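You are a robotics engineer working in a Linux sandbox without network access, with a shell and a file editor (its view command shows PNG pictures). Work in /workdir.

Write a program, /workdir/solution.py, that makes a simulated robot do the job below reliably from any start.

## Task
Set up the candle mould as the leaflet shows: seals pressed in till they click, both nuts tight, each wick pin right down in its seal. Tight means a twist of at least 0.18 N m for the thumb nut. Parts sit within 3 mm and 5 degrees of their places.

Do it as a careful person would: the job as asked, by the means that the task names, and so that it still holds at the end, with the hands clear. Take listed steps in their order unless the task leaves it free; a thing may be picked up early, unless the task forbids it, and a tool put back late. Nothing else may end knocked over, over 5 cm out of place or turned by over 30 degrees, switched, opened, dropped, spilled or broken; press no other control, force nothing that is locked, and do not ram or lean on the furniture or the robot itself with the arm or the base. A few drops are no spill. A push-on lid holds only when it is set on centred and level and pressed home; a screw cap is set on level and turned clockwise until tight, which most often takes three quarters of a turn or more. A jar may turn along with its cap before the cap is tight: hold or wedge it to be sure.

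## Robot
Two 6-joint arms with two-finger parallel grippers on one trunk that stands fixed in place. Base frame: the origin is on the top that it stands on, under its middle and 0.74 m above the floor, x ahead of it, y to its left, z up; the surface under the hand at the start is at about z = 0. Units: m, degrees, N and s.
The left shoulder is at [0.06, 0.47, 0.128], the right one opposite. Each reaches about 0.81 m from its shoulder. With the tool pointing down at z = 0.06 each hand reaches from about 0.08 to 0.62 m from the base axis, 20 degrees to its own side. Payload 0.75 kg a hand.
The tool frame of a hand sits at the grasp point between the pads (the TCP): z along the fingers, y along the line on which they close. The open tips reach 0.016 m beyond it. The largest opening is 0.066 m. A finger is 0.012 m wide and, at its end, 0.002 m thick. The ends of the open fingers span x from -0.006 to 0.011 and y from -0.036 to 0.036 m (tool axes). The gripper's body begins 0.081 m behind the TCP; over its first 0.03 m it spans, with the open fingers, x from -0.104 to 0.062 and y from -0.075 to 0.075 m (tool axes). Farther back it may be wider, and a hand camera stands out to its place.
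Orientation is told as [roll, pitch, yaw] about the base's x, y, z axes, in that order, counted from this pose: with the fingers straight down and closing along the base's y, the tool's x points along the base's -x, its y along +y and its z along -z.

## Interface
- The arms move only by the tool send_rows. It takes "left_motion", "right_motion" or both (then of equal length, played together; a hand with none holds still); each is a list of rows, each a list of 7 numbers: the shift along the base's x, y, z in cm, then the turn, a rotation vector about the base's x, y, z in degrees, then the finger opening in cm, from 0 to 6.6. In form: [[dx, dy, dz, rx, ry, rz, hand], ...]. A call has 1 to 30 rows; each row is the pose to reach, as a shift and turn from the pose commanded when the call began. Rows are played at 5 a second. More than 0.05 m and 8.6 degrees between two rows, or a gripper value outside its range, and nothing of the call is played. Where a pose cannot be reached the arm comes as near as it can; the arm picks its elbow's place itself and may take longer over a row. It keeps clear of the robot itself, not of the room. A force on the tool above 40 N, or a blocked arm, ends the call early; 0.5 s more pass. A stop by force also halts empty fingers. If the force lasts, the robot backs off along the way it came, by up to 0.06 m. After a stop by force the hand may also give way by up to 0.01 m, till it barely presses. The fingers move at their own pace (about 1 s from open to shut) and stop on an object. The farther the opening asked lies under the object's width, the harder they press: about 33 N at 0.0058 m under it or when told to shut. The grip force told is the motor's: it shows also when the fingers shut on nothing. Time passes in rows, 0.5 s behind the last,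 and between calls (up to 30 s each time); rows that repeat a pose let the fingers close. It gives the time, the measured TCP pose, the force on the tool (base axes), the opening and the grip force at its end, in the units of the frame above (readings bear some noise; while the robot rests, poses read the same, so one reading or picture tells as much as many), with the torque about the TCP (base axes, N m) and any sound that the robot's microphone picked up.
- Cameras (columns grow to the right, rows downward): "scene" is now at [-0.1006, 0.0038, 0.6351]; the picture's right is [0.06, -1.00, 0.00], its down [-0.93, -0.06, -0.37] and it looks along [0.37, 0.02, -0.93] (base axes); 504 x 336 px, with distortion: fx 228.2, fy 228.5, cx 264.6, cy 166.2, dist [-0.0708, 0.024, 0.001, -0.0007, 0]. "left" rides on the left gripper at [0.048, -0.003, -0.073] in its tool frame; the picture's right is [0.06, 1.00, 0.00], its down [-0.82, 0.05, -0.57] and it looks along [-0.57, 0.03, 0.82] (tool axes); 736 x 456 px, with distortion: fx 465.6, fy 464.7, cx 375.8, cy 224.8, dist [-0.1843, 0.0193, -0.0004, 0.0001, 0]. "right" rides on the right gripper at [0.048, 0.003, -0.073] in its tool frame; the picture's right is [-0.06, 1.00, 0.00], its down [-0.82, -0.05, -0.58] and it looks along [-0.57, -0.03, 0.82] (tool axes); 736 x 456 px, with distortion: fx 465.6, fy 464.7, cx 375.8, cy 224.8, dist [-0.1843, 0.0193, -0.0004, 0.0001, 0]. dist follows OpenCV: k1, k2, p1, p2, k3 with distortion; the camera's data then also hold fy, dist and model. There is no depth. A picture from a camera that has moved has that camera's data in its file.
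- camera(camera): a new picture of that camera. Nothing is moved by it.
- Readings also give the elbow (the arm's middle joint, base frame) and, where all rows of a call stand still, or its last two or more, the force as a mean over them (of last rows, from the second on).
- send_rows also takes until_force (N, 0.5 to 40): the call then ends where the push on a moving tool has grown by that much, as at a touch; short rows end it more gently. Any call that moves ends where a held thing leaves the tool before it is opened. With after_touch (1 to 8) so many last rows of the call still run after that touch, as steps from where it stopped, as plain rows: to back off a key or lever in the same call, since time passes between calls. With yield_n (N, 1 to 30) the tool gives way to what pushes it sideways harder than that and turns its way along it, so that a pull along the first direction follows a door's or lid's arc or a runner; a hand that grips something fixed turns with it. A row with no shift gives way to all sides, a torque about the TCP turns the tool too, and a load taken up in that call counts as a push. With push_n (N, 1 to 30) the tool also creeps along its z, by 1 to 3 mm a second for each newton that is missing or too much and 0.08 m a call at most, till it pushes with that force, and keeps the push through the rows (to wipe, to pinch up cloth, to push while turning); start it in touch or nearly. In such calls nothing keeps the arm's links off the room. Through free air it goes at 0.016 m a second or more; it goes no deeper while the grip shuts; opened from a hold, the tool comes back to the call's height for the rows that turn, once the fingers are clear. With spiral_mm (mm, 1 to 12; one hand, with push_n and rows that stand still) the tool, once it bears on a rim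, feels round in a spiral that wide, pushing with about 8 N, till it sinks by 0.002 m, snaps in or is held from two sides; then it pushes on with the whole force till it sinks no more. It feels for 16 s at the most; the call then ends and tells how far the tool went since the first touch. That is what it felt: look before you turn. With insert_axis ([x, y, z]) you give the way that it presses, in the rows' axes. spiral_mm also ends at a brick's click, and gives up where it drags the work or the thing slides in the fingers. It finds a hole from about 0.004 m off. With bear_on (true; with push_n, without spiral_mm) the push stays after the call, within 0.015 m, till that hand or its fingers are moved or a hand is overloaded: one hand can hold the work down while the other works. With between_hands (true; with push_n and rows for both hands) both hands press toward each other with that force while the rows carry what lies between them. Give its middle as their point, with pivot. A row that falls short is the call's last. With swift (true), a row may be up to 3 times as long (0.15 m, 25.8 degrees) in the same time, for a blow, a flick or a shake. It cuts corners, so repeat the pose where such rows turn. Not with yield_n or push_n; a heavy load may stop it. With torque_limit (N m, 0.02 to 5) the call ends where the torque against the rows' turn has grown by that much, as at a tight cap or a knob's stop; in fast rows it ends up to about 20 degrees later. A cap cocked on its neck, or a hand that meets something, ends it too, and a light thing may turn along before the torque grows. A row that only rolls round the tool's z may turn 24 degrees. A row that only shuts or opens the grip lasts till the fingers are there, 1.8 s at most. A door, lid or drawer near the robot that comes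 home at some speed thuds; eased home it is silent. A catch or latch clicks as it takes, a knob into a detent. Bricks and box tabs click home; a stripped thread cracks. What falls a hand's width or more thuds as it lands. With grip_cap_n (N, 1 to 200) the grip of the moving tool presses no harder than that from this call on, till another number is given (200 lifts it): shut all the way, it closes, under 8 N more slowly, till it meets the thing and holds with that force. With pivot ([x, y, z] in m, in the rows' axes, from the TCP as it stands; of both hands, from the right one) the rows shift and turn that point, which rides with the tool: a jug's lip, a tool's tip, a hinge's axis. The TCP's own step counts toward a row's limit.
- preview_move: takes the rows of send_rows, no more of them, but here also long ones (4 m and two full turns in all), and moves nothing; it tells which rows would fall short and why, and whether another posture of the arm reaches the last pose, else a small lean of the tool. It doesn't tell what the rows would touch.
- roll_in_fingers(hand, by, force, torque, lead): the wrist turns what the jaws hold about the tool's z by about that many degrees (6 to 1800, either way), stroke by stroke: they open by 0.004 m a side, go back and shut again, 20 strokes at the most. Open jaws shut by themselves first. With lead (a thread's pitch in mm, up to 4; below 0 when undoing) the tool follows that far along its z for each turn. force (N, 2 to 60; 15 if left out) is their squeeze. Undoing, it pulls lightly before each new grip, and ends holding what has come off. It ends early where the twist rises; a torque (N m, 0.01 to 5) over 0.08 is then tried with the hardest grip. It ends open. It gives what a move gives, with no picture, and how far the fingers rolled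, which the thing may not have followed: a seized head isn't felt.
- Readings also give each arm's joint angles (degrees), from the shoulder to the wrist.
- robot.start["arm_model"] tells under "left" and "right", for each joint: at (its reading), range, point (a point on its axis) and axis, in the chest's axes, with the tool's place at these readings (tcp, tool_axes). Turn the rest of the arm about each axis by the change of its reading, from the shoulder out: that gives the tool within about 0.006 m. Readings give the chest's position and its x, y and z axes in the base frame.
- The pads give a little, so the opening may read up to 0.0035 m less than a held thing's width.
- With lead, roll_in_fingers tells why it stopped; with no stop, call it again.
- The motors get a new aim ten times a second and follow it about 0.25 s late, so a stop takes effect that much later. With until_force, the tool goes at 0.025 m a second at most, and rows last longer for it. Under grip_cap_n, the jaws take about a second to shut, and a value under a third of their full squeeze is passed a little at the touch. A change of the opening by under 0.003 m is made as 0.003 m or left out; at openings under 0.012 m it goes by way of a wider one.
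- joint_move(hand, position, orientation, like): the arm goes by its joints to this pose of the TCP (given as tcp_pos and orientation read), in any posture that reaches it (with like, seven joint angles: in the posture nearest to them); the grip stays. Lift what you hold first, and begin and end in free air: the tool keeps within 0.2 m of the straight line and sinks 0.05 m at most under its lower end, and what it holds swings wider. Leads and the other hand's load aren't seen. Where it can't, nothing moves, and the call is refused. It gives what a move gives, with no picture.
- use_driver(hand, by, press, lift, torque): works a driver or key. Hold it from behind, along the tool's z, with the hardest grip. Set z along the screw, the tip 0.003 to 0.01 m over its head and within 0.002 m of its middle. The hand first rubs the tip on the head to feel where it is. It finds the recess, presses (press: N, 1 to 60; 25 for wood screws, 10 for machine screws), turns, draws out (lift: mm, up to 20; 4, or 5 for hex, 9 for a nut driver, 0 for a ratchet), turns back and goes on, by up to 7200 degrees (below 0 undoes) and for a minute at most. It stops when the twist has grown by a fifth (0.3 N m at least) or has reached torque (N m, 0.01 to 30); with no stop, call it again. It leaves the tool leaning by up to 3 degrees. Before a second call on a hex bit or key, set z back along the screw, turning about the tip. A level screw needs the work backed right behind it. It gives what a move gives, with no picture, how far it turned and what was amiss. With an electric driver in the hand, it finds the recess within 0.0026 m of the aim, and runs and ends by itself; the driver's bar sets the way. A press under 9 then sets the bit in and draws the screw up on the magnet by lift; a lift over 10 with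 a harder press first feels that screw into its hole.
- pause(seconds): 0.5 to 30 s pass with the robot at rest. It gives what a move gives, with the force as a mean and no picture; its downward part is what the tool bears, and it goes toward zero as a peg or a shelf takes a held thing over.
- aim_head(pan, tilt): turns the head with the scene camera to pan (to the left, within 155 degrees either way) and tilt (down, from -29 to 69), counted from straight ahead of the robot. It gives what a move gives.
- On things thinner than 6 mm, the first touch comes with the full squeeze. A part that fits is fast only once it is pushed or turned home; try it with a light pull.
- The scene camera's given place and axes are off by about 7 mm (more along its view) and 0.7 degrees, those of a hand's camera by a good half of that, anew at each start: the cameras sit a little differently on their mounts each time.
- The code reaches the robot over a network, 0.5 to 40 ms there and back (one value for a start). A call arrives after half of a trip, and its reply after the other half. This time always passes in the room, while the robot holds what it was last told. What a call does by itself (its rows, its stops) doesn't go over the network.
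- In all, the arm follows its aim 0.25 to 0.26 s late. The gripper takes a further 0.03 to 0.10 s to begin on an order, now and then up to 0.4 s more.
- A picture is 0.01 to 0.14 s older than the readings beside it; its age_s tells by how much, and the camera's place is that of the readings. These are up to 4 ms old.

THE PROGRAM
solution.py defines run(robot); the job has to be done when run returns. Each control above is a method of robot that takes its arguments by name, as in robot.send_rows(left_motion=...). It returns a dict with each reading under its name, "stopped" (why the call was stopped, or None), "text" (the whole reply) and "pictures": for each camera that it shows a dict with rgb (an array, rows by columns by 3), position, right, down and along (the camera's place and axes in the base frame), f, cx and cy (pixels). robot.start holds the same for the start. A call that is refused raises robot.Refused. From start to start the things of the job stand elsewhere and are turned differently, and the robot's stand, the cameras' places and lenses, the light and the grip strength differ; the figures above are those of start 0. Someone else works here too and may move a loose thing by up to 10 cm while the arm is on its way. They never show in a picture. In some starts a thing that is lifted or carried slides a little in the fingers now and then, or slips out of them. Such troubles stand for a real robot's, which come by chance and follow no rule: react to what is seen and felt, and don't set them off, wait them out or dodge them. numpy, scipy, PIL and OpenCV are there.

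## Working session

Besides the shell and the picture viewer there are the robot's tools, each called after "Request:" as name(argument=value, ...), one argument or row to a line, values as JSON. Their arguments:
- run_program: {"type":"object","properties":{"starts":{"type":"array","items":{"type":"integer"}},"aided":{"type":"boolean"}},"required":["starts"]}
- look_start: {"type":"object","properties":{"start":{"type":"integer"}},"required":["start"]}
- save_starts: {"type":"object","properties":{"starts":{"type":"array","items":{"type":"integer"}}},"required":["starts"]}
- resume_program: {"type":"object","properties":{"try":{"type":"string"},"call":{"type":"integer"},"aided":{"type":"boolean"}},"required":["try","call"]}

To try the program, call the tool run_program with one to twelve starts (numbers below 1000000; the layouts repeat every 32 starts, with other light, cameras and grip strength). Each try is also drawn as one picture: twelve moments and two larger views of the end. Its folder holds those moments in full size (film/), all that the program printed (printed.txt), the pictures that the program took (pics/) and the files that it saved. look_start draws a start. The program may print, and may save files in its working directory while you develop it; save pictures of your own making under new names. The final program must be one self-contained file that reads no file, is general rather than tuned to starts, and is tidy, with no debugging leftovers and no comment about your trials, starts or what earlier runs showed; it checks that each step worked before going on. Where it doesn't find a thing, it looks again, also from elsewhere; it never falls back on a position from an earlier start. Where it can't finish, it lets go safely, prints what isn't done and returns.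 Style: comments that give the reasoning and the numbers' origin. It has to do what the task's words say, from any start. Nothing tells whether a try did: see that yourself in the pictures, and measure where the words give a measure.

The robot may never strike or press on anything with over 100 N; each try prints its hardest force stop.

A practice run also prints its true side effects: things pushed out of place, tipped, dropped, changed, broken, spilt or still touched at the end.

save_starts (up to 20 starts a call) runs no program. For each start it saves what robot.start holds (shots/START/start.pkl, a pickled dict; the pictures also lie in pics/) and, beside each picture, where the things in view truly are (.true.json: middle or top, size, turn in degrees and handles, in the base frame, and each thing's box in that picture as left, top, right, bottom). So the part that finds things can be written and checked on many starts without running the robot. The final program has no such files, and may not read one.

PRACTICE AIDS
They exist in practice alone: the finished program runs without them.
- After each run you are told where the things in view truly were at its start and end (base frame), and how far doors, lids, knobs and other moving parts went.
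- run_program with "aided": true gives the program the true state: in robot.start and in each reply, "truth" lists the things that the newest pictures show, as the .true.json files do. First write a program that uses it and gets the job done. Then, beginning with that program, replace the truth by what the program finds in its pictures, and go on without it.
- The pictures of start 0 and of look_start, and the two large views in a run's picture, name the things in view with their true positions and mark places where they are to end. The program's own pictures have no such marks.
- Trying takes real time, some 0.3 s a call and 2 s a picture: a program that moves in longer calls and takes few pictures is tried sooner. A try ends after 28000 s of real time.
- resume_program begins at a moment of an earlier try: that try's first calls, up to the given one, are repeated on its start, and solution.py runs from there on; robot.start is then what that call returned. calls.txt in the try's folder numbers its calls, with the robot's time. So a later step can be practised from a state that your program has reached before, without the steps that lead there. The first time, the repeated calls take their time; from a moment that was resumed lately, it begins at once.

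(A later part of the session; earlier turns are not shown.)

```bash
cd /workdir && cat src/m9_job.py
```

```text
# ---------------------------------------------------------------------------
# The job
# ---------------------------------------------------------------------------

# For each kind: the height of its underside where it can first touch the mould, the height at
# which it is let go, and the push in N that seats it. A nut comes to rest where the thread
# begins. A pin is let go 14 mm high, where the fingers still clear the bridge, and then pushed down.
WAY_IN = {"seal": (BASE_TOP, SEAT_Z["seal"], 6), "tube": (43 * MM, SEAT_Z["tube"], 8),
          "pan": (POST_TOP, SEAT_Z["pan"], 6), "bridge": (POST_TOP, SEAT_Z["bridge"], 6),
          "nut": (POST_TOP, 146.5 * MM, 2), "pin": (139 * MM, 40 * MM, 0)}
LIFT = 45 * MM
HOVER = 15 * MM
SHOVE = 55 * MM
# A part is set down on the table by aiming this high and pressing; the soft joints give the rest.
LANDING = 2 * MM
# How far to the side a leaning gripper reaches from its fingertips.
ELBOW_ROOM = 0.16
# Six turns of 1.25 mm bring a nut down on the bridge. One nut alone would lever the stack up and
# prise the seals out, so the two are tightened by turns, through these twists in N m. They are
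# readings, which include 0.05 of the wrist's friction; the third thus gives the 0.18 asked for,
# and the last a margin, if the pads don't slip first (at 0.33 to 0.45, by the grip's strength).
NUT_PITCH = 1.25 * MM
NUT_TWISTS = (0.12, 0.18, 0.24, 0.3)
WIDEST_ROLL = 160 * DEG
# Where to aim, in mm, when a part has failed to go in. x is the way that the hand's camera
# looks, along which it judges least well.
SECOND_AIMS = [(0, 0), (0, 0), (1.2, 0), (-1.2, 0), (0, 0), (0, 1.2), (0, -1.2), (2.5, 0), (-2.5, 0)]


def nut_height(nut):
    return WAY_IN["nut"][1] - NUT_PITCH * nut.turned / (2 * np.pi)


class NutHold:
    """A hand at a nut on its post. `axis` is where the post stands as this arm reckons, `rolls` the
    range of the last joint that keeps clear of the other hand."""

    def __init__(self, arm, nut, axis, rolls):
        self.arm, self.nut, self.axis, self.rolls, self.twist = arm, nut, axis, rolls, 0.0

    def loosen_grip(self):
        """The twist is taken off the wrist before the fingers open."""
        if self.arm.opening == 0:
            self.arm.roll(-self.arm.lag()[5])
            self.arm.set_fingers(38 * MM)

    def grip_anew(self):
        """The fingertips stay 3.5 mm above the nut's underside, and so above the bridge."""
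        arm, height = self.arm, self.nut.pose[2, 3]
        q = joints_for(arm.shoulder, pose(FINGERS_DOWN, (*self.axis, height + 19.5 * MM)))
        self.loosen_grip()
        # Swinging back, the open fingers only have to miss the nut and the bridge.
        arm.settle(arm.tool(np.r_[q[:5], arm.q()[5]]), (0, 0, 10 * MM), 0.8 * MM + 0.3 * (height - SEAT_Z["nut"]))
        arm.roll(self.rolls[0] - arm.q()[5])
        arm.settle(arm.tool(np.r_[q[:5], arm.q()[5]]), (0, 0, 10 * MM), 0.6 * MM)
        arm.set_fingers(0)
        if abs(arm.read("opening") - 26.5 * MM) > 3 * MM:
            raise Trouble("the fingers did not close on the nut")

    def turn(self, angle, **options):
        """Turns by the angle, or as far as the wrist goes. Returns False if it was stopped."""
        arm, nut = self.arm, self.nut
        if arm.opening > 0 or arm.q()[5] > self.rolls[1] - 12 * DEG:
            self.grip_anew()
        begun = arm.q()[5]
        free = arm.roll(min(angle, self.rolls[1] - begun), **options)
        nut.turned += arm.q()[5] - begun
        nut.pose[2, 3] = max(nut_height(nut), SEAT_Z["nut"])
        NOTE("stroke", arm.hand, nut_height(nut), nut.turned, arm.read("torque"), arm.read("opening"))  # DEV
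        if nut_height(nut) < SEAT_Z["nut"] - 2 * MM:
            raise Trouble("a nut does not get tight")
        return free

    def run_down(self, above):
        """One long stroke toward a height above the bridge. Returns False if the nut is there
        already or meets resistance."""
        way = (nut_height(self.nut) - SEAT_Z["nut"] - above) / NUT_PITCH * 2 * np.pi
        return way > 10 * DEG and self.turn(way, torque_limit=0.2)

    def tighten(self, step):
        if not self.run_down(0.3 * MM):
            self.turn(step)
            # A reading's noise is 0.03 N m, so it is smoothed.
            self.twist += (-self.arm.tool(self.arm.q_read())[:3, 2] @ self.arm.read("torque") - self.twist) / 2


class Plan:
    """pick is None for a part already in hand. If not final, place is a spot on the table at
    which the part changes hands or grips."""

    def __init__(self, cost, pick, place, final):
        self.cost, self.pick, self.place, self.final = cost, pick, place, final


class Job(Bench):

    def __init__(self, robot):
        super().__init__(robot)
        # An extra cost for each (part, arm, lean) that has been tried, so that no plan repeats for ever.
        self.shunned = collections.Counter()
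        self.verdicts = {}

    # ----- planning

    def allowed(self, station):
        """The controller keeps the arm off the robot by rules of its own, so it is asked."""
        if station.key not in self.verdicts:
            self.make_way_for(station.arm)
            self.verdicts[station.key] = station.arm.allows(station.arm.reach(station.tool))
        return self.verdicts[station.key]

    def free_spots(self, part, tilt, room, goal):
        """Poses at which the part could be set down with this tilt, those on its way to the goal first.
        A fallen part is left room for the leaning hand."""
        places, stance = TABLE[::14, ::14][self.area[::14, ::14]], part.resting(tilt)
        for other in self.standing(part):
            if tilt_of(other.pose) > 45 * DEG:
                places = places[np.linalg.norm(places - apply(other.pose, other.mark), axis=1) > ELBOW_ROOM]
        detour = [norm(p - part.pose[:3, 3]) + 1.5 * norm(p - goal[:3, 3]) for p in places]
        for place in places[np.argsort(detour)]:
            for yaw in [0] if part.round and not tilt else range(0, 360, 30):
                if place[0] > 0.08 and room.has_space(apply(stance, part.corners), upright(*place[:2], yaw * DEG)):
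                    yield upright(*place[:2], yaw * DEG) @ stance

    def plan(self, part, x, aside=False):
        """The easiest way to get the part to its seat, x along the base."""
        entry, release, _ = WAY_IN[part.kind]
        goal, room = self.base.pose @ upright(x, 0, 0, release), self.room(part)

        def usable(hands, at, rise, taking):
            found = {(arm, grip): best_station(arm, grip, part, at, room, grip.wide if taking else grip.loose, rise)
                     for arm, grip in hands}
            for (arm, grip), station in found.items():
                if station:
                    station.cost += self.shunned[part, arm, grip.lean]
            return {hand: station for hand, station in found.items() if station and self.verdicts.get(station.key, True)}

        def pairs(picks, places, final):
            return sorted((Plan(hand[1].cost + place.cost + (picks[hand].cost if picks[hand] else 0), picks[hand], place, final)
                           for hand, place in places.items() if hand in picks), key=lambda plan: plan.cost)

        def holds(hands):
            held = {(arm, arm.grip): None for arm in self.arms if arm.load is part}
            return held or usable(hands, part.pose, LIFT, True)

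        def onward(spot):
            """The costs of the ways from a spot to the seat."""
            if part.kind == "pin" or not lying(spot):
                return [plan.cost for plan in pairs(usable(seats, spot, LIFT, True), seats, True)]
            righting = [grip for grip in turning_grips(part) if abs(grip.lean) <= 60]
            return [10 + pick.cost for pick in usable(itertools.product(self.arms, righting), spot, LIFT, True).values()]

        def relays(picks, tilt):
            picks, found = {hand: pick for hand, pick in picks.items() if abs(abs(hand[1].lean) - tilt) <= 60}, []
            for spot in self.free_spots(part, tilt, room, goal) if picks else []:
                rest = onward(spot)
                for plan in pairs(picks, usable(picks, raised(spot, LANDING), LIFT, False), False)[:3] if rest else []:
                    plan.cost += min(rest) + 5
                    found.append(plan)
                if len(found) > 20:
                    break
            return found

        rise = entry - release + HOVER
        seats = usable(itertools.product(self.arms, grips_of(part)), goal, rise, False)
        picks = holds(seats)
        plans = [] if aside else pairs(picks, usable(picks, goal, rise, False) if part.held else seats, True)
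        # A cost over 10 means gaps of a few millimetres; a change of grip is safer than that.
        if not (plans and (plans[0].cost < 10 or part.kind == "pin")):
            seats = dict(sorted(seats.items(), key=lambda item: item[1].cost + item[0][1].cost)[:8])
            fallen = tilt_of(part.pose) > 45 * DEG and part.kind in FALLEN
            grips = turning_grips(part) if fallen and part.kind != "pin" else grips_of(part, relay=True)
            picks = holds(itertools.product(self.arms, grips))
            more = [] if part.kind == "pin" else relays(picks, 0)
            if fallen and min([plan.cost for plan in more], default=np.inf) > 20:
                more += relays(picks, FALLEN[part.kind][0][0])
            plans = sorted(plans + more, key=lambda plan: plan.cost)
        for plan in plans[:20]:
            if (plan.pick is None or self.allowed(plan.pick)) and self.allowed(plan.place):
                return plan
        raise NoGrip(f"no grip gets the {part.name} to its seat")

    # ----- taking up

    def lookout(self, pick):
        """Above the part and, if the fingers lean forward, back far enough for the camera to see it."""
        arm, room = pick.arm, self.room()
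        pinch, backward = apply(pick.tool, PINCH), np.cross(pick.tool[:3, 1], -UP)
        options = []
        for up, back in itertools.product((LIFT, 0.065, 0.09), (0, 0.02, 0.04, 0.06)):
            tool = shifted(pick.tool, up * UP + back * backward)
            q, ray = arm.reach(tool), apply(inverse(tool @ arm.mount), pinch)
            if q is not None:
                # The picture's upper edge is at a slope of 0.5.
                unseen = max(-ray[1] / ray[2] - 0.25, 0)
                tight = max(10 * MM - room.clearance(arm, q, Body(pick.grip.wide)), 0)
                options.append((up + back + unseen + 20 * tight, q))
        return min(options, key=lambda option: option[0])[1]

    def measure(self, part, view, play=2):
        """The pose at which a close view shows a part, or None if it isn't there. Its height is
        taken as known within `play` millimetres."""
        found = []
        for flip in (0,) if part.round else (0, np.pi):
            seen = copy.copy(part)
            seen.pose = part.pose @ pose(about_z(flip))
            turning = 5 if lying(part.pose) else 0 if part.round else 3
            for spread in (sizes(9, 9, 1.5 * play, 0, 0, turning), np.zeros(6)):
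                frame = pose(p=apply(seen.pose, part.height * UP))
                fit = fit_parts(view, [seen], self.standing(part), frame, sizes(5, 5, play, 0, 0, turning), spread)
                seen.pose = fit.motion @ seen.pose
            found.append((fit.support, seen.pose))
            NOTE("measure", part.name, flip, fit.support, fit.count, seen.pose, part.pose)  # DEV
        support, at = max(found, key=lambda item: item[0])
        return at if support > BORNE_OUT else None

    def take(self, part, pick):
        arm, grip = pick.arm, pick.grip
        arm.opening = grip.wide
        self.go(arm, self.lookout(pick))
        seen, before = self.measure(part, self.look(arm)), part.pose
        if seen is None:
            self.find_again(part)
            raise Moved(f"the {part.name} was not where it had been seen")
        # A height that seems wrong is the arm's error, so it counts for this grip alone.
        part.pose = raised(seen, before[2, 3] - seen[2, 3])
        q = arm.reach(part.pose @ inverse(before) @ pick.tool)
        if q is None or norm(gap(before, seen)[3:]) > 1 or self.room(part).clearance(arm, q, Body(grip.wide)) < MM:
            raise Trouble(f"the {part.name} needs another grip")
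        at = seen @ inverse(before) @ pick.part_pose
        tool = at @ grip.pose
        arm.glide(raised(tool, LIFT))
        arm.move(arm.line(raised(tool, 12 * MM), 10 * MM) + arm.line(tool, 4 * MM, raised(tool, 12 * MM)))
        arm.settle(tool, PINCH, 0.7 * MM)
        arm.set_fingers(0)
        # The pads give by up to 3.5 mm, and a seal squashes by an eighth.
        short = grip.width - arm.read("opening")
        NOTE("grip", part.name, short, arm.read("grip_force"), at, arm.tool())  # DEV
        if not -2 * MM < short < 4 * MM + grip.width / 6 * (part.kind == "seal"):
            arm.set_fingers(grip.wide)
            self.withdraw(arm)
            last = part.middle()
            self.find_again(part)
            raise (Moved if norm(part.middle() - last) > 5 * MM else Trouble)(f"the fingers did not close on the {part.name}")
        arm.load, arm.grip, arm.grasp, part.held = part, copy.copy(grip), inverse(at) @ arm.tool(), True
        if apply(before, part.corners)[:, 2].min() < 2 * MM:
            arm.glide(raised(tool, LIFT), 6 * MM)
        else:
            self.draw_out(arm, raised(tool, max(LIFT, 0.01 * (len(self.room().way_up(arm, arm.q(), arm.body())) - 1))))

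    def draw_out(self, arm, goal):
        """Lifts a part that stands in something. A pin may wedge in its hole; put back and gripped anew, it comes free."""
        part, start = arm.load, arm.tool()
        if not arm.ease(goal):
            arm.ease(start)
            self.let_go(arm, arm.tool() @ inverse(arm.grasp))
            self.withdraw(arm)
            raise Trouble(f"the {part.name} sticks")

    # ----- setting down

    def fit_grasp(self, arm, view):
        """How the part sits in the fingers: much as it was taken, unless it has clearly slid along
        the pads or swung about them."""
        part, tool = arm.load, arm.tool()
        if part.kind == "seal":
            part.squash = min(1, (arm.read("opening") + 0.5 * MM) / (2 * part.r - 5.4 * MM))
        swing = 0.7 if part.kind in ("seal", "tube") else 2
        found = []
        for bonus, sigma, spread in ((0.1, sizes(1.5, 1, 1.5, 1, swing, 1), sizes(3, 1.5, 3, 0, 0, 0)),
                                     (0.0, sizes(6, 1, 6, 1, 8, 1), sizes(12, 1.5, 12, 0, 16, 0))):
            part.pose = tool @ inverse(arm.grasp)
            for _ in range(1 + (not bonus)):
                fit = fit_parts(view, [part], [], tool @ pose(p=PINCH), sigma, spread)
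                part.pose, spread = fit.motion @ part.pose, spread / 6
            found.append((fit.support + bonus, part.pose))
            NOTE("grasp", part.name, fit.support, fit.count, untwist(inverse(tool @ pose(p=PINCH)) @ part.pose @ arm.grasp @ pose(p=PINCH)), part.pose)  # DEV
< truncated lines 278-403 >
...urned = angle
        else:
            arm.roll(begun - arm.aim[5])
        return holds

    def leave_on_post(self, arm, nut, x):
        """Runs a nut down to near the bridge now, while the other hand is away and the wrist has
        its whole range."""
        hold = NutHold(arm, nut, (arm.tool() @ inverse(arm.grasp))[:2, 3], (-WIDEST_ROLL, WIDEST_ROLL))
        self.let_go(arm, self.base.pose @ upright(x, 0, 0, nut_height(nut)))
        nut.placed = True
        try:
            while hold.run_down(0.8 * MM):
                pass
        finally:
            hold.loosen_grip()
            self.withdraw(arm)

    def gauge(self, nut):
        """A nut whose thread took late stands higher than its turns tell, and the other would bear
        alone. A view shows that to 0.3 mm but may mistake an edge, so two have to agree."""
        high = list(itertools.takewhile(lambda excess: excess > 0.7 * MM, self.excess_heights(nut)))
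        if len(high) == 2:
            nut.pose = raised(nut.pose, min(high))
            nut.turned = (WAY_IN["nut"][1] - nut.pose[2, 3]) / NUT_PITCH * 2 * np.pi

    def straddle(self, arm, nut):
        """Brings a hand's fingers round a nut, its bulky side turned from the other post."""
        outward = nut.pose[:2, 3] - self.base.pose[:2, 3]
        q = joints_for(arm.shoulder, pose(leaning(np.arctan2(outward[1], outward[0]), 0), nut.pose[:3, 3] + 45 * MM * UP))
        rolls = np.clip(q[5] + np.array([-100, 100]) * DEG, -WIDEST_ROLL, WIDEST_ROLL)
        arm.opening = 44 * MM
        self.drive(arm, np.r_[q[:5], np.clip(q[5], *rolls)])
        seen = self.measure(nut, self.look(arm), 0.4)
        if seen is None:
            raise Trouble("a nut is not to be seen on its post")
        arm.glide(pose(arm.tool()[:3, :3], (*seen[:2, 3], nut.pose[2, 3] + 23 * MM)), 5 * MM)
        return NutHold(arm, nut, seen[:2, 3], rolls)

    def tighten_nuts(self):
        """Each hand takes a nut. Both are brought to each twist before either goes on to the next."""
        nuts = sorted((p for p in self.kit if p.kind == "nut"), key=lambda p: -p.pose[1, 3])
        for _ in range(3):
            holds = []
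            try:
                for nut in nuts:
                    self.gauge(nut)
                self.make_way_for(self.arms[0])
                for arm, nut in zip(self.arms, nuts):
                    holds.append(self.straddle(arm, nut))
                for asked in NUT_TWISTS:
                    # From one twist to the next is about five steps; more at the end is slipping.
                    for _ in range(12 if asked == NUT_TWISTS[-1] else 200):
                        for hold in holds:
                            if hold.twist < asked:
                                hold.tighten((6 if asked == NUT_TWISTS[0] else 2) * DEG)
                    NOTE("level", asked, [hold.twist for hold in holds])  # DEV
                if min(hold.twist for hold in holds) > NUT_TWISTS[-2]:
                    return
            except Trouble as trouble:
                print(f"nuts: {trouble}")
                NOTE("trouble", str(trouble))  # DEV
            finally:
                for hold in holds:
                    hold.loosen_grip()
                for hold in holds:
                    self.withdraw(hold.arm)
        raise Trouble("the nuts could not be tightened")

    # ----- checking

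    def check_mould(self):
        if self.view_mould()[1] is None:
            self.find_mould()

    def excess_heights(self, part):
        """How much higher than its pose in the mould the part is, as seen from one place and then
        from another. A view that doesn't show it there gives nothing."""
        view = None
        for _ in range(2):
            view, displaced = self.view_mould(part, view)
            if displaced is None:
                self.find_mould()
                continue
            seen = copy.copy(part)
            seen.pose = displaced @ part.pose
            fit = fit_parts(view, [seen], self.standing(part), pose(p=seen.middle()), sizes(0.8, 0.8, 6, 0.3, 0.3, 0.3),
                            sizes(1.5, 1.5, 12, 0, 0, 0))
            NOTE("seated", part.name, fit.support, fit.count, fit.x)  # DEV
            if fit.support > BORNE_OUT:
                yield fit.x[2]

    def poke(self, part, excess):
        """Pushes a part that stands high in the mould down with the shut fingertips, 3 mm at a time
        so as not to bear hard on it if it sticks."""
        room = self.room(part)
        options = [best_station(arm, poke, part, part.pose, room, 0, 25 * MM) for arm in self.arms for poke in pokes_of(part)]
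        options = sorted(filter(None, options), key=lambda s: s.cost + s.grip.cost + norm(s.arm.tool()[:3, 3] - s.tool[:3, 3]) * 4)
        station = next((s for s in options[:6] if self.allowed(s)), None)
        if station is None:
            raise Trouble(f"no finger gets at the {part.name}")
        arm, above = station.arm, raised(station.tool, excess + 14 * MM)
        arm.opening = 0
        self.go(arm, arm.reach(above) if arm.reach(above) is not None else arm.reach(raised(station.tool, 25 * MM)))
        arm.settle(raised(station.tool, excess + 5 * MM), TIPS, 0.7 * MM)
        for height in [*np.arange(excess - 2 * MM, MM, -3 * MM), 0]:
            arm.press(raised(station.tool, height), -2 * UP, 1.5 * MM)
            NOTE("poke", gap(station.tool, arm.tool()), arm.read("force"))  # DEV
            if arm.tool()[2, 3] > station.tool[2, 3] + height + 2.5 * MM:
                break
        arm.glide(above)

    def check_seat(self, part):
        """A pin mostly drops into the hole in its seal, but may stay on the funnel above it and
        then gets a push. Whatever still does not sit right counts as loose again."""
        excess = next(self.excess_heights(part), None)
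        for _ in range(2):
            if part.kind == "pin" and excess is not None and excess > 1.8 * MM:
                self.poke(part, excess)
                excess = next(self.excess_heights(part), None)
        # Nothing can sit too low; a little of that is the error of a steep view.
        if excess is not None and -5 * MM < excess < 2.5 * MM:
            return
        part.placed = False
        if excess is None:
            self.find_again(part)
        else:
            part.pose = raised(part.pose, excess)
        raise Trouble(f"the {part.name} does not sit right")

    # ----- the leaflet's steps

    def seat(self, part, x):
        return self.base.pose @ upright(x, 0, 0, SEAT_Z[part.kind])

    def recover(self, arm, x):
        """Looks for the held part if it has left the fingers; first in its seat, if it was over that."""
        self.link.call("pause", seconds=1.5)
        if arm.read("opening") > arm.grip.width * 0.6:
            return
        part, arm.load = arm.load, None
        part.pose, part.held, part.squash = arm.tool() @ inverse(arm.grasp), False, 1.0
        print(f"The {part.name} has slipped out of the fingers.")
        seat, stuck = self.seat(part, x), self.find_below(part) if part.kind == "pin" else None
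        if stuck is not None and norm(gap(stuck, seat)[:3]) > 15 * MM:
            part.pose = stuck
        elif norm(gap(part.pose, seat)[:2]) < 8 * MM:
            part.pose, part.placed = seat, True
        else:
            self.find_again(part)

    def leave_in_mould(self, arm, part, x):
        seat = self.seat(part, x)
        # A pin may not have gone all the way down.
        self.let_go(arm, raised(seat, 8 * MM * (part.kind == "pin")))
        part.placed = True
        try:
            self.withdraw(arm)
        finally:
            part.pose = seat

    def shove(self, part, x):
        """Pushes a seal or a nut to where a grip gets at it. A push needs less room than a grip, as
        the hand may be rolled any way. Returns False if there is no such push."""
        here, room, others, options = part.pose, self.room(), self.room(part), []
        for arm, azimuth in itertools.product(self.arms, range(0, 360, 30)):
            shift = SHOVE * about_z(azimuth * DEG)[:, 0]
            tools = pushes(arm, part, shift, room, others)
            try:
                part.pose = shifted(here, shift)
                options += [(self.plan(part, x).cost, arm, shift, tools)] if tools else []
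            except NoGrip:
                continue
            finally:
                part.pose = here
        for _, arm, shift, tools in sorted(options, key=lambda option: option[0]):
            self.make_way_for(arm)
            for tool in tools[:10]:
                if all(arm.allows(arm.reach(M)) for M in (tool, shifted(tool, shift))):
                    NOTE("shove", arm.hand, shift, tool)  # DEV
                    arm.opening = 0
                    self.go(arm, arm.reach(raised(tool, LIFT)))
                    arm.glide(tool, 5 * MM)
                    arm.glide(shifted(tool, shift), 3 * MM)
                    part.pose = shifted(here, shift)
                    arm.glide(raised(shifted(tool, 0.8 * shift), 10 * MM), 4 * MM)
                    self.withdraw(arm)
                    self.find_again(part)
                    return True
        return False

    def make_room_for(self, part, x):
        """Shifts the nearest loose neighbour of a part that no grip gets at, or else the part itself."""
        distances = {p: norm(p.middle() - apply(part.pose, part.mark)) for p in self.kit
                     if p is not part and not p.placed and p.kind != "pin"}
        for other in sorted(distances, key=distances.get):
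            if distances[other] < ELBOW_ROOM:
                try:
                    plan = self.plan(other, SOCKET_X[other.size] if other.r else POST_X * (other.kind == "nut"), True)
                except NoGrip:
                    continue
                self.take(other, plan.pick)
                return self.put_down(plan.place)
        if not (part.kind in ("seal", "nut") and self.shove(part, x)):
            raise Lost(f"the {part.name} can't be got at")

    def install(self, part, x):
        misses, baffled, aside = 0, 0, False
        for _ in range(30):
            plan = None
            try:
                for arm in self.arms:
                    if arm.load:
                        self.recover(arm, x)
                    if arm.load and (arm.load is not part or baffled > 2):
                        baffled = 0
                        self.set_aside(arm)
                for missing in [p for p in self.kit if p.pose is None]:
                    self.find_again(missing)
                if baffled > 2:
                    baffled = 0
                    self.make_room_for(part, x)
                if not part.placed:
                    plan = self.plan(part, x, aside and part.held)
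                    NOTE("plan", part.name, plan.cost, plan.final, plan.place.arm.hand, plan.place.grip.lean, plan.place.part_pose)  # DEV
                    aside, baffled = False, 0
                    if plan.pick:
                        self.take(part, plan.pick)
                    if not plan.final:
                        self.put_down(plan.place)
                        self.shunned[part, plan.place.arm, plan.place.grip.lean] += 1
                        continue
                    if not self.put_in(plan.place, misses):
                        misses += 1
                        aside = misses % 4 == 0 and part.kind != "pin"
                        if misses % 2 == 0:
                            self.check_mould()
                        continue
                    (self.leave_on_post if part.kind == "nut" else self.leave_in_mould)(plan.place.arm, part, x)
                # A nut that has been screwed on has been tried by pulling on it.
                return part.turned or self.check_seat(part)
            except Lost:
                raise
            except Trouble as trouble:
                print(f"{part.name}: {trouble}")
                NOTE("trouble", str(trouble))  # DEV
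                if plan and not isinstance(trouble, (Moved, Askew)):
                    self.shunned[part, plan.place.arm, plan.place.grip.lean] += 3
                aside = isinstance(trouble, Askew)
                baffled += isinstance(trouble, NoGrip)
        raise Trouble(f"the {part.name} could not be put in")

    def easiest(self, jobs):
        costs = []
        for job in jobs if len(jobs) > 1 else []:
            try:
                costs.append(self.plan(*job).cost)
            except Trouble:
                costs.append(np.inf)
            if costs[-1] < 3:
                break
        return jobs[int(np.argmin(costs or [0]))]

    def step(self, kind):
        """One step of the leaflet. Within it, whatever is easiest goes first, which also makes
        room for the rest."""
        while True:
            loose = [p for p in self.kit if p.kind == kind and not p.placed]
            if not loose:
                return
            filled = [apply(inverse(self.base.pose), p.middle())[0] for p in self.kit if p.kind == kind and p.placed]
            empty = [x for x in {"nut": (-POST_X, POST_X), "pin": SOCKET_X[::-1]}.get(kind, (0,))
                     if all(abs(x - other) > 0.02 for other in filled)]
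            # The hand comes from the small end with the pins, so the far ones go in first.
            jobs = [(p, x) for p in loose for x in ([SOCKET_X[p.size]] if p.r else empty[:1 if kind == "pin" else 2])]
            self.install(*self.easiest(jobs))

    def set_aside(self, arm):
        """Puts what a hand still holds on the table, lying if it can't stand. The fingertips reach
        4 mm beyond a pin's head."""
        part, room = arm.load, self.room()
        tilt = FALLEN[part.kind][0][0] if part.kind == "pin" or abs(arm.grip.lean) > 60 else 0
        for spot in itertools.islice(self.free_spots(part, tilt, room, arm.tool()), 200):
            at = raised(spot, LANDING + 4 * MM * (part.kind == "pin"))
            place = best_station(arm, arm.grip, part, at, room, arm.grip.loose, LIFT)
            if place and self.allowed(place):
                return self.put_down(place)
        raise Trouble(f"there is no place to put the {part.name} down")

    def clear_hands(self):
        for arm in self.arms:
            try:
                if arm.load:
                    self.set_aside(arm)
                self.park(arm)
            except Trouble as trouble:
                print(f"The {arm.hand} hand is not clear: {trouble}.")


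def run(robot):
    job = Job(robot)
    steps = ["survey", "seal", "tube", "pan", "bridge", "nut", "tightening", "pin"]
    try:
        while steps:
            {"survey": job.survey, "tightening": job.tighten_nuts}.get(steps[0], lambda: job.step(steps[0]))()
            steps.pop(0)
        print("The mould is set up.")
    except Trouble as trouble:
        print(f"Stopped: {trouble}. Steps not done: {', '.join(steps)}.")
    job.clear_hands()
```

```bash
cd /workdir && sed -n 275,405p src/m9_job.py
```

```text
                part.pose, spread = fit.motion @ part.pose, spread / 6
            found.append((fit.support + bonus, part.pose))
            NOTE("grasp", part.name, fit.support, fit.count, untwist(inverse(tool @ pose(p=PINCH)) @ part.pose @ arm.grasp @ pose(p=PINCH)), part.pose)  # DEV
        support, part.pose = max(found, key=lambda item: item[0])
        if support < BORNE_OUT:
            part.pose = tool @ inverse(arm.grasp)
        if part.kind == "pin":
            # The camera looks along the shaft, so only the tip tells how far the pin has swung.
            frame = pose(tool[:3, :3], apply(part.pose, 123 * MM * UP))
            fit = Fit(view, edges_in(view, [part], [])[0][2:], frame, sizes(0, 0, 0, 0, 5, 0) + 1e-6, sizes(0, 0, 0, 0, 7, 0))
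            NOTE("tip", fit.support, fit.count, fit.x[4] / DEG)  # DEV
            if fit.support > BORNE_OUT:
                part.pose = fit.motion @ part.pose
                part.pose = fit_parts(view, [part], [], frame, sizes(1, 1, 1, 1, 1, 1), np.zeros(6), (2, 2)).motion @ part.pose
            NOTE("grasp", part.name, fit.support, fit.count, untwist(inverse(tool @ pose(p=PINCH)) @ part.pose @ arm.grasp @ pose(p=PINCH)), part.pose)  # DEV
        arm.grasp = arm.grip.pose = inverse(part.pose) @ tool

    def hover(self, place):
        """Carries the part to above its place and looks at it there. A pin is held beside the
        bridge, on the side away from the camera, so that its tip shows against the pan."""
        arm, across = place.arm, self.base.pose[:3, 1]
        tool = raised(place.part_pose @ arm.grasp, place.rise)
        if arm.load.kind == "pin":
            tool = shifted(tool, 14 * MM * across * np.sign(across @ (place.part_pose - tool @ arm.mount)[:3, 3]))
        q = joints_for(arm.shoulder, tool)
        if q is None:
            raise Trouble(f"out of the {arm.hand} arm's reach")
        self.go(arm, q)
        view = self.look(arm)
        self.fit_grasp(arm, view)
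        return view

    def has_swung(self, arm):
        before = arm.grasp
        self.fit_grasp(arm, self.look(arm))
        return abs(untwist(inverse(before) @ arm.grasp)[4]) > 1.5 * DEG

    def lower(self, arm, at, entry, push):
        """Lowers the held part to the pose `at`. It is lined up 4 mm above `entry`, the height over
        that pose at which it can first touch, and goes on in stages so that it never bears hard
        on something that blocks it. Returns whether it got down."""
        part, tool = arm.load, at @ arm.grasp
        if arm.reach(tool) is None or self.room(part).clearance(arm, arm.reach(tool), Body(arm.grip.width)) < -MM:
            raise Trouble(f"the {part.name} sits too badly in the fingers")
        above = raised(tool, entry + 4 * MM)
        arm.glide(above, 5 * MM)
        arm.settle(above, inverse(arm.grasp)[:3, 3], 0.4 * MM, 0.04 if part.round else 0.09)
        for stage, height in enumerate(np.arange(entry - (8 if part.round else 6) * MM, 4 * MM, -22 * MM)):
            done = arm.follow(arm.line(raised(tool, height), 3 * MM))
            NOTE("stage", part.name, height, gap(raised(tool, height), arm.tool()), arm.read("force"))  # DEV
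            if not done or arm.tool()[2, 3] > tool[2, 3] + height + 4 * MM:
                return False
            # Caught on one post, a long part doesn't stop the arm: it swings in the fingers, and jams lower down.
            if stage == 0 and not part.round and self.has_swung(arm):
                return False
        done = arm.press(tool, -push * UP)
        NOTE("stage", part.name, 0, gap(tool, arm.tool()), arm.read("force"))  # DEV
        return done and arm.tool()[2, 3] < tool[2, 3] + 3.5 * MM

    def withdraw(self, arm):
        """Straight up till the fingers are free to open or shut."""
        path = max((self.room().way_up(arm, arm.q(), Body(opening)) for opening in (0, OPEN)), key=len)[1:]
        if path:
            arm.move(arm.line(arm.tool(path[0]), 4 * MM) + path[1:])

    def let_go(self, arm, at):
        """The push is taken off first, or the hand would drop as the fingers open."""
        part = arm.load
        arm.follow([arm.q()], hold=0)
        arm.set_fingers(arm.grip.loose)
        arm.load, part.held, part.pose, part.squash = None, False, at, 1.0

    def put_down(self, place):
        self.hover(place)
        self.lower(place.arm, place.part_pose, 4 * MM, 4)
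        self.let_go(place.arm, raised(place.part_pose, -apply(place.part_pose, place.arm.load.corners)[:, 2].min()))
        self.withdraw(place.arm)

    def mould_is_gone(self):
        support, weight, at = appraise(self.base, self.base.pose, [self.overview()], self.standing())
        NOTE("gone", support, weight, gap(self.base.pose, at))  # DEV
        return weight > 0.05 and (support < 0.3 or norm(gap(self.base.pose, at)[:2]) > 6 * MM)

    def put_in(self, place, misses):
        """Brings the held part into the mould. Returns False if it didn't go in and is back above."""
        arm, part = place.arm, place.arm.load
        entry, release, push = WAY_IN[part.kind]
        view = self.hover(place)
        if part.kind == "nut" and (np.hypot(*apply(inverse(arm.grasp), 8 * MM * UP)[:2]) > 2 * MM or tilt_of(arm.grasp) < 176 * DEG):
            raise Askew("the nut is not on the axis of the hand's roll")
        frame = raised(place.part_pose, entry - release)
        fit = fit_parts(view, self.mould(), self.standing() + [part], frame, sizes(1.5, 1.5, 0.7, 0.05, 0.05, 0.4),
                        sizes(4, 4, 0, 0, 0, 1))
        NOTE("local", part.name, fit.support, fit.count, gap(frame, fit.motion @ frame))  # DEV
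        seen = fit.support > BORNE_OUT and fit.count > 30
        if not seen and self.mould_is_gone():
            self.find_mould()
            raise Moved("the mould has been moved")
        at = (fit.motion if seen else np.eye(4)) @ place.part_pose
        at = at @ pose(p=MM * np.r_[SECOND_AIMS[misses % len(SECOND_AIMS)], 0])
        heard = len(self.link.sounds)
        down = self.lower(arm, at, entry - release, push)
        if part.kind == "seal":
            for harder in (16, 24) if down else ():
                if "snap" not in self.link.sounds[heard:]:
                    arm.press(at @ arm.grasp, -harder * UP)
                    NOTE("stage", part.name, -harder * MM, gap(at @ arm.grasp, arm.tool()), arm.read("force"))  # DEV
            down = "snap" in self.link.sounds[heard:]
        if down and (part.kind != "nut" or self.start_thread(arm)):
            return True
        self.draw_out(arm, raised(at @ arm.grasp, place.rise))
        return False

    # ----- the nuts

    def start_thread(self, arm):
        """Turns a nut that rests on its post by a third of a turn and tries it with a light pull.
        One that holds gives by 0.6 mm at most; a loose one rises by 2 to 7 mm, as the joints' friction lets it."""
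        angle = min(120 * DEG, 165 * DEG - arm.aim[5])
        begun = arm.aim[5]
        free = arm.roll(angle, torque_limit=0.2)
        tool = arm.tool()
        arm.press(tool, 4 * UP)
        NOTE("pull", gap(tool, arm.tool())[:3], arm.read("force"))  # DEV
        holds = free and arm.tool()[2, 3] < tool[2, 3] + 1.2 * MM
        if arm.aim is None:
            arm.take_charge()
        if holds:
            arm.load.turned = angle
        else:
            arm.roll(begun - arm.aim[5])
```

```bash
cd /workdir && cat src/m4_plan.py; cat dev/devtail.py; cat dev/x19.py; cat dev/q15.py
```

```text
# ---------------------------------------------------------------------------
# Choosing a grip
# ---------------------------------------------------------------------------

# Where the pads bear on a thing, in the tool frame: on the fingers' middle line, 8 mm from the tips.
PINCH = np.array([2.5, 0, 8]) * MM
TIPS = PINCH + 8 * MM * UP


class Grip:
    """A way to hold a part: the tool's pose in the part's frame and the width between the pads."""

    def __init__(self, at, azimuth, lean, width, cost, spare=16 * MM):
        R = leaning(azimuth * DEG, lean * DEG)
        self.pose = pose(R, np.array(at) * MM - R @ PINCH)
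        self.lean, self.width, self.cost = lean, width, cost
        self.wide = min(OPEN, width + spare)
        self.loose = min(OPEN, width + 7 * MM)


def pokes_of(part):
    """The shut fingertips, 8 mm beyond the pinch, on the middle of a part's top."""
    return [Grip(part.height / MM * UP - 8 * leaning(0, lean * DEG)[:, 2], 0, lean, 0, (lean / 20) ** 2)
            for lean in range(-20, 21, 10)]


def grips_of(part, relay=False):
    """Grips by which the part can go into the mould. relay adds those that only serve to shift it."""
    if part.kind == "seal":
        return [Grip((0, 0, 24.5), 0, lean, 2 * part.r - 4.6 * MM, (lean / 50) ** 2)
                for lean in range(-50, 61, 10)]
    if part.kind == "tube":
        return [Grip((0, 0, 60), 0, lean, 2 * part.r, (lean / 50) ** 2) for lean in range(-50, 51, 10)]
    if part.kind == "nut":
        # To be turned, it has to be on the last joint's axis. Leaning fingers pinch higher, to clear the table.
        return [Grip((0, 0, 14) if lean else (-PINCH[0] / MM, 0, 11.5), 0, lean, 28 * MM, (lean / 50) ** 2)
                for lean in (range(-60, 61, 10) if relay else [0])]
    if part.kind == "pin":
        # A lying one is pinched above its axis, or the fingertips would meet the table.
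        leans = [side * lean for lean in range(60, 121, 15) for side in (1, -1)] if relay else (-70, -65, -60, -55)
        return [Grip((-5 * np.sign(lean) * lying(part.pose), 0, 122), 0, lean, 14 * MM,
                     0 if relay else ((lean + 62) / 15) ** 2) for lean in leans]
    width, z = (58 * MM, 13) if part.kind == "pan" else (18 * MM, 11.5)
    grips = [Grip((x, 0, z), azimuth, lean, width, (lean / 30) ** 2 + (x / 25) ** 2)
             for x in (range(-45, 46, 15) if relay else (-15, 0, 15))
             for azimuth in (0, 180) for lean in range(-40 if relay else -20, 41 if relay else 21, 10)]
    if relay and part.kind == "pan":
        # Across one of the two end compartments, which lets the tool lean the other way.
        grips += [Grip((x, 0, 20), azimuth, lean, 26.5 * MM, 4 + (lean / 30) ** 2, 12 * MM)
                  for x in (-97.7, 97.7) for azimuth in (90, -90) for lean in range(-30, 31, 10)]
    return grips


def turning_grips(part):
    """Grips round the widest place of a fallen seal, tube or nut. Taken with the fingers leaning
    one way and set down with them leaning the other, it makes a quarter turn: from lying to upright
    (leans about 45 degrees) or from upside down to lying (135). At 90 it is only shifted. The pinch
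    stays 12.5 mm from an end that is on the table, so that the fingertips clear it."""
    best, grips = {"seal": 8, "tube": 45, "nut": 10.5}[part.kind], []
    for lean in (*range(35, 61, 5), 75, 90, 105, *range(125, 146, 5)):
        z = max(best, 12.5) if lean <= 60 else min(best, part.height / MM - 12.5) if lean > 120 else best
        grips += [Grip((0, 0, z), 0, side * lean, 2 * part.solids[0].r, 0) for side in (1, -1)]
    return grips


def likenesses(part, at):
    """The poses in which the part looks as it does at `at`, with its y, the way the fingers close, level."""
    poses = [at @ pose(about_z(spin * DEG)) for spin in range(0, 360, 360 if not part.round else 180 if lying(at) else 6)]
    if part.kind == "tube" and lying(at):
        poses += [M @ pose(about_y(np.pi), part.height * UP) for M in poses]
    return poses


class Station:
    """The arm at a part's place with a given grip: where it takes the part up or sets it down."""

    def __init__(self, arm, grip, part_pose, rise, cost):
        self.arm, self.grip, self.part_pose, self.rise, self.cost = arm, grip, part_pose, rise, cost
        self.tool = part_pose @ grip.pose
        self.key = (arm, *self.tool.round(3).flat)


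def best_station(arm, grip, part, at, room, opening, rise):
    """The best way, if there is one, to bring this grip to a part at the pose `at`, coming
    straight down from `rise` above."""
    comfort = np.array([3, 5, 15, 50, 20, 12]) * DEG
    reachable = []
    for spun in likenesses(part, at):
        low = arm.reach(spun @ grip.pose)
        high = None if low is None else arm.reach(raised(spun @ grip.pose, rise))
        if high is not None and np.abs(high - low).max() < 1:
            strain = np.maximum(1 - np.minimum(leeway(arm.hand, low), leeway(arm.hand, high)) / comfort, 0)
            reachable.append((2 * strain @ strain + 0.05 * low[5] ** 2, spun, low, high))
    best, body = None, Body(opening)
    for effort, spun, low, high in sorted(reachable, key=lambda way: way[0]):
        if best and best.cost < effort + 0.1:
            break
        tight = room.clearance(arm, low, body)
        # Being close from above is harmless, so the sideways gap is taken a little higher.
        side = room.clearance(arm, low + (high - low) * min(1, 12 * MM / rise), body) if tight > 1.5 * MM else 0
        cost = effort + max(2 - side / (10 * MM), 0) ** 2 * 2 + max(1 - tight / (3 * MM), 0)
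        if side > 4 * MM and not (best and best.cost < cost) and room.clearance(arm, high, body) > 3 * MM:
            best = Station(arm, grip, spun, rise, cost)
    return best


def pushes(arm, part, shift, room, others):
    """Tool poses from which the shut fingertips can push a small part over the table by `shift`,
    those with the most room for the hand first. `others` is the room without the part."""
    way, corners, body, found = shift / norm(shift), apply(part.pose, part.corners), Body(0), []
    back = part.middle() - way * ((part.middle() - corners) @ way).max()
    back[2] = 0.7 * corners[:, 2].max()
    for lean, azimuth, roll in itertools.product((5, 20, 35, 50), range(0, 360, 30), range(0, 360, 45)):
        R = leaning(azimuth * DEG, lean * DEG) @ about_z(roll * DEG)
        # Fingers that lean over the part have to begin farther back.
        for behind in (5 * MM, 10 * MM, 16 * MM):
            tool = pose(R, back - behind * way - R @ TIPS)
            path = [arm.reach(raised(shifted(tool, share * shift), up)) for share, up in ((0, LIFT), (0, 0), (0.5, 0), (1, 0), (1, LIFT))]
            if any(q is None for q in path) or np.abs(np.diff(path, axis=0)).max() > 0.7:
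                break
            if room.clearance(arm, path[1], body) > 2 * MM:
                laden = Body(0, part, inverse(raised(part.pose, 5 * MM)) @ tool)
                gaps = [others.clearance(arm, q, laden) for q in path]
                if min(gaps) > 2 * MM:
                    found.append((lean / 5000 + behind - gaps[0], tool))
                break
    return [tool for _, tool in sorted(found, key=lambda item: item[0])]

# ---- development wrapper ----
import pickle, time, traceback, os, sys
np.set_printoptions(linewidth=250,suppress=True,precision=2)
class Rec:
    def __init__(s,r):
        s.r=r; s.start=r.start; s.Refused=r.Refused; s.log=[('start',{},s.slim(r.start))]; s.notes=[]; s.trace=open('trace.txt','w')
    def slim(s,r):
        r={k:v for k,v in r.items() if k!='text'}
        if r.get('pictures'): r['pictures']={c:{k:v for k,v in p.items() if k!='rgb'} for c,p in r['pictures'].items()}
        return r
    def dump(s):
        pickle.dump((s.log,s.notes),open('log.pkl','wb'))
    def note(s,*a):
        s.notes.append((len(s.log)-1,)+a)
        if a[0] in('plan','find','trouble'): s.dump()
        if a[0] in('plan','trouble'): print(len(s.log)-1,a[:6],'cpu %.0f'%time.process_time(),file=s.trace,flush=True)
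    def __getattr__(s,name):
        f=getattr(s.r,name)
        def g(**k):
            try: r=f(**k)
            except s.Refused as e: s.log.append((name,k,{'refused':str(e)})); print('REFUSED',name,e); raise
            s.log.append((name,k,s.slim(r)))
            if r.get('stopped') and 'torque grew' not in r['stopped']: print('  [%d]'%(len(s.log)-1),r['stopped'][:150])
            if r.get('heard') and r['heard']!='snap': print('  [%d] heard'%(len(s.log)-1),r['heard'])
            return r
        return g
def run(robot):
    global NOTE
    rec=Rec(robot); t=time.time(); NOTE=rec.note
    try: main(rec)
    except Exception: traceback.print_exc(file=sys.stdout)
    finally:
        rec.dump(); print('real %.0f cpu %.0f calls %d'%(time.time()-t,time.process_time(),len(rec.log)))

def main(robot):
    import re
    job=Job(robot); arm=job.arms[0]; arm.take_charge(); job.park(arm)
    def ask(q,opening):
        above=np.r_[q[0],np.array([-10,90,0,100])*DEG,q[5]]
        aims=[*np.linspace(arm.q_read(),above,6)[1:],*np.linspace(above,q,5)[1:]]
        arm.opening=opening
        s=robot.preview_move(**arm.rows(arm.aim,aims)).get('left hand would fall short')
        if not s: return 'ok'
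        m=re.search(r'short by ([\d.]+) m and ([\d.]+)',s); return '%s r%s %.0f/%s'%('B' if 'body' in s else 'J',re.search(r'\d+',s).group(),float(m.group(1))*1000,m.group(2))
    P=np.array([-.003,.341,.0245])
    for lean in (30,40,50,60):
        best=None
        for az in range(0,360,2):
            R=leaning(az*DEG,lean*DEG); q=joints_for(arm.shoulder,pose(R,P-R@PINCH))
            if q is None or leeway('left',q)[1:5].min()<-3*DEG: continue
            if best is None or abs(q[0]/DEG+75)<best[0]: best=(abs(q[0]/DEG+75),R,az,q)
        _,R,az,q=best
        print('lean',lean,az,(q/DEG).round(0),'openings',[ask(q,o*MM) for o in (66,41,0)],'z+30',ask(joints_for(arm.shoulder,pose(R,P+UP*.03-R@PINCH)),.05))
        out=[]
        for roll in range(-150,181,30):
            R2=R@about_z(roll*DEG); q=joints_for(arm.shoulder,pose(R2,P-R2@PINCH))
            out.append('%d(%.0f) %s'%(roll,np.arcsin(R2[2,1])/DEG,ask(q,.05) if abs(q[5])<170*DEG else '-'))
        print('    ',' | '.join(out))
from ng import *
r=Run('044_start160'); job,j=state(r,97)
for k in (0,2): p=job.kit[k]; p.pose=job.seat(p,SOCKET_X[k]); p.placed=True
part=job.kit[1]; room,others=job.room(),job.room(part); here=part.pose; print(here[:3,3])
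for az in range(0,360,30):
    t=time.time(); shift=SHOVE*about_z(az*DEG)[:,0]; arm=job.arms[0]; T=pushes(arm,part,shift,room,others); t1=time.time()
    c=None
    if T:
        part.pose=shifted(here,shift)
        try: p=job.plan(part,SOCKET_X[1]); c=(round(p.cost,1),p.pick.grip.lean,(arm.reach(p.pick.tool)/DEG).round(0))
        except NoGrip: pass
        part.pose=here
    print(az,len(T),'%.1fs %.1fs'%(t1-t,time.time()-t1),c)
    for M in T[:3]: print('      ',(arm.reach(M)/DEG).round(0),'tip',(apply(M,TIPS)*1000).round(0),'tilt %.0f'%(180-tilt_of(M)/DEG),'y',M[:3,1].round(2))
r=Run('044_start144'); job,j=state(r,600)
B=job.base.pose
```

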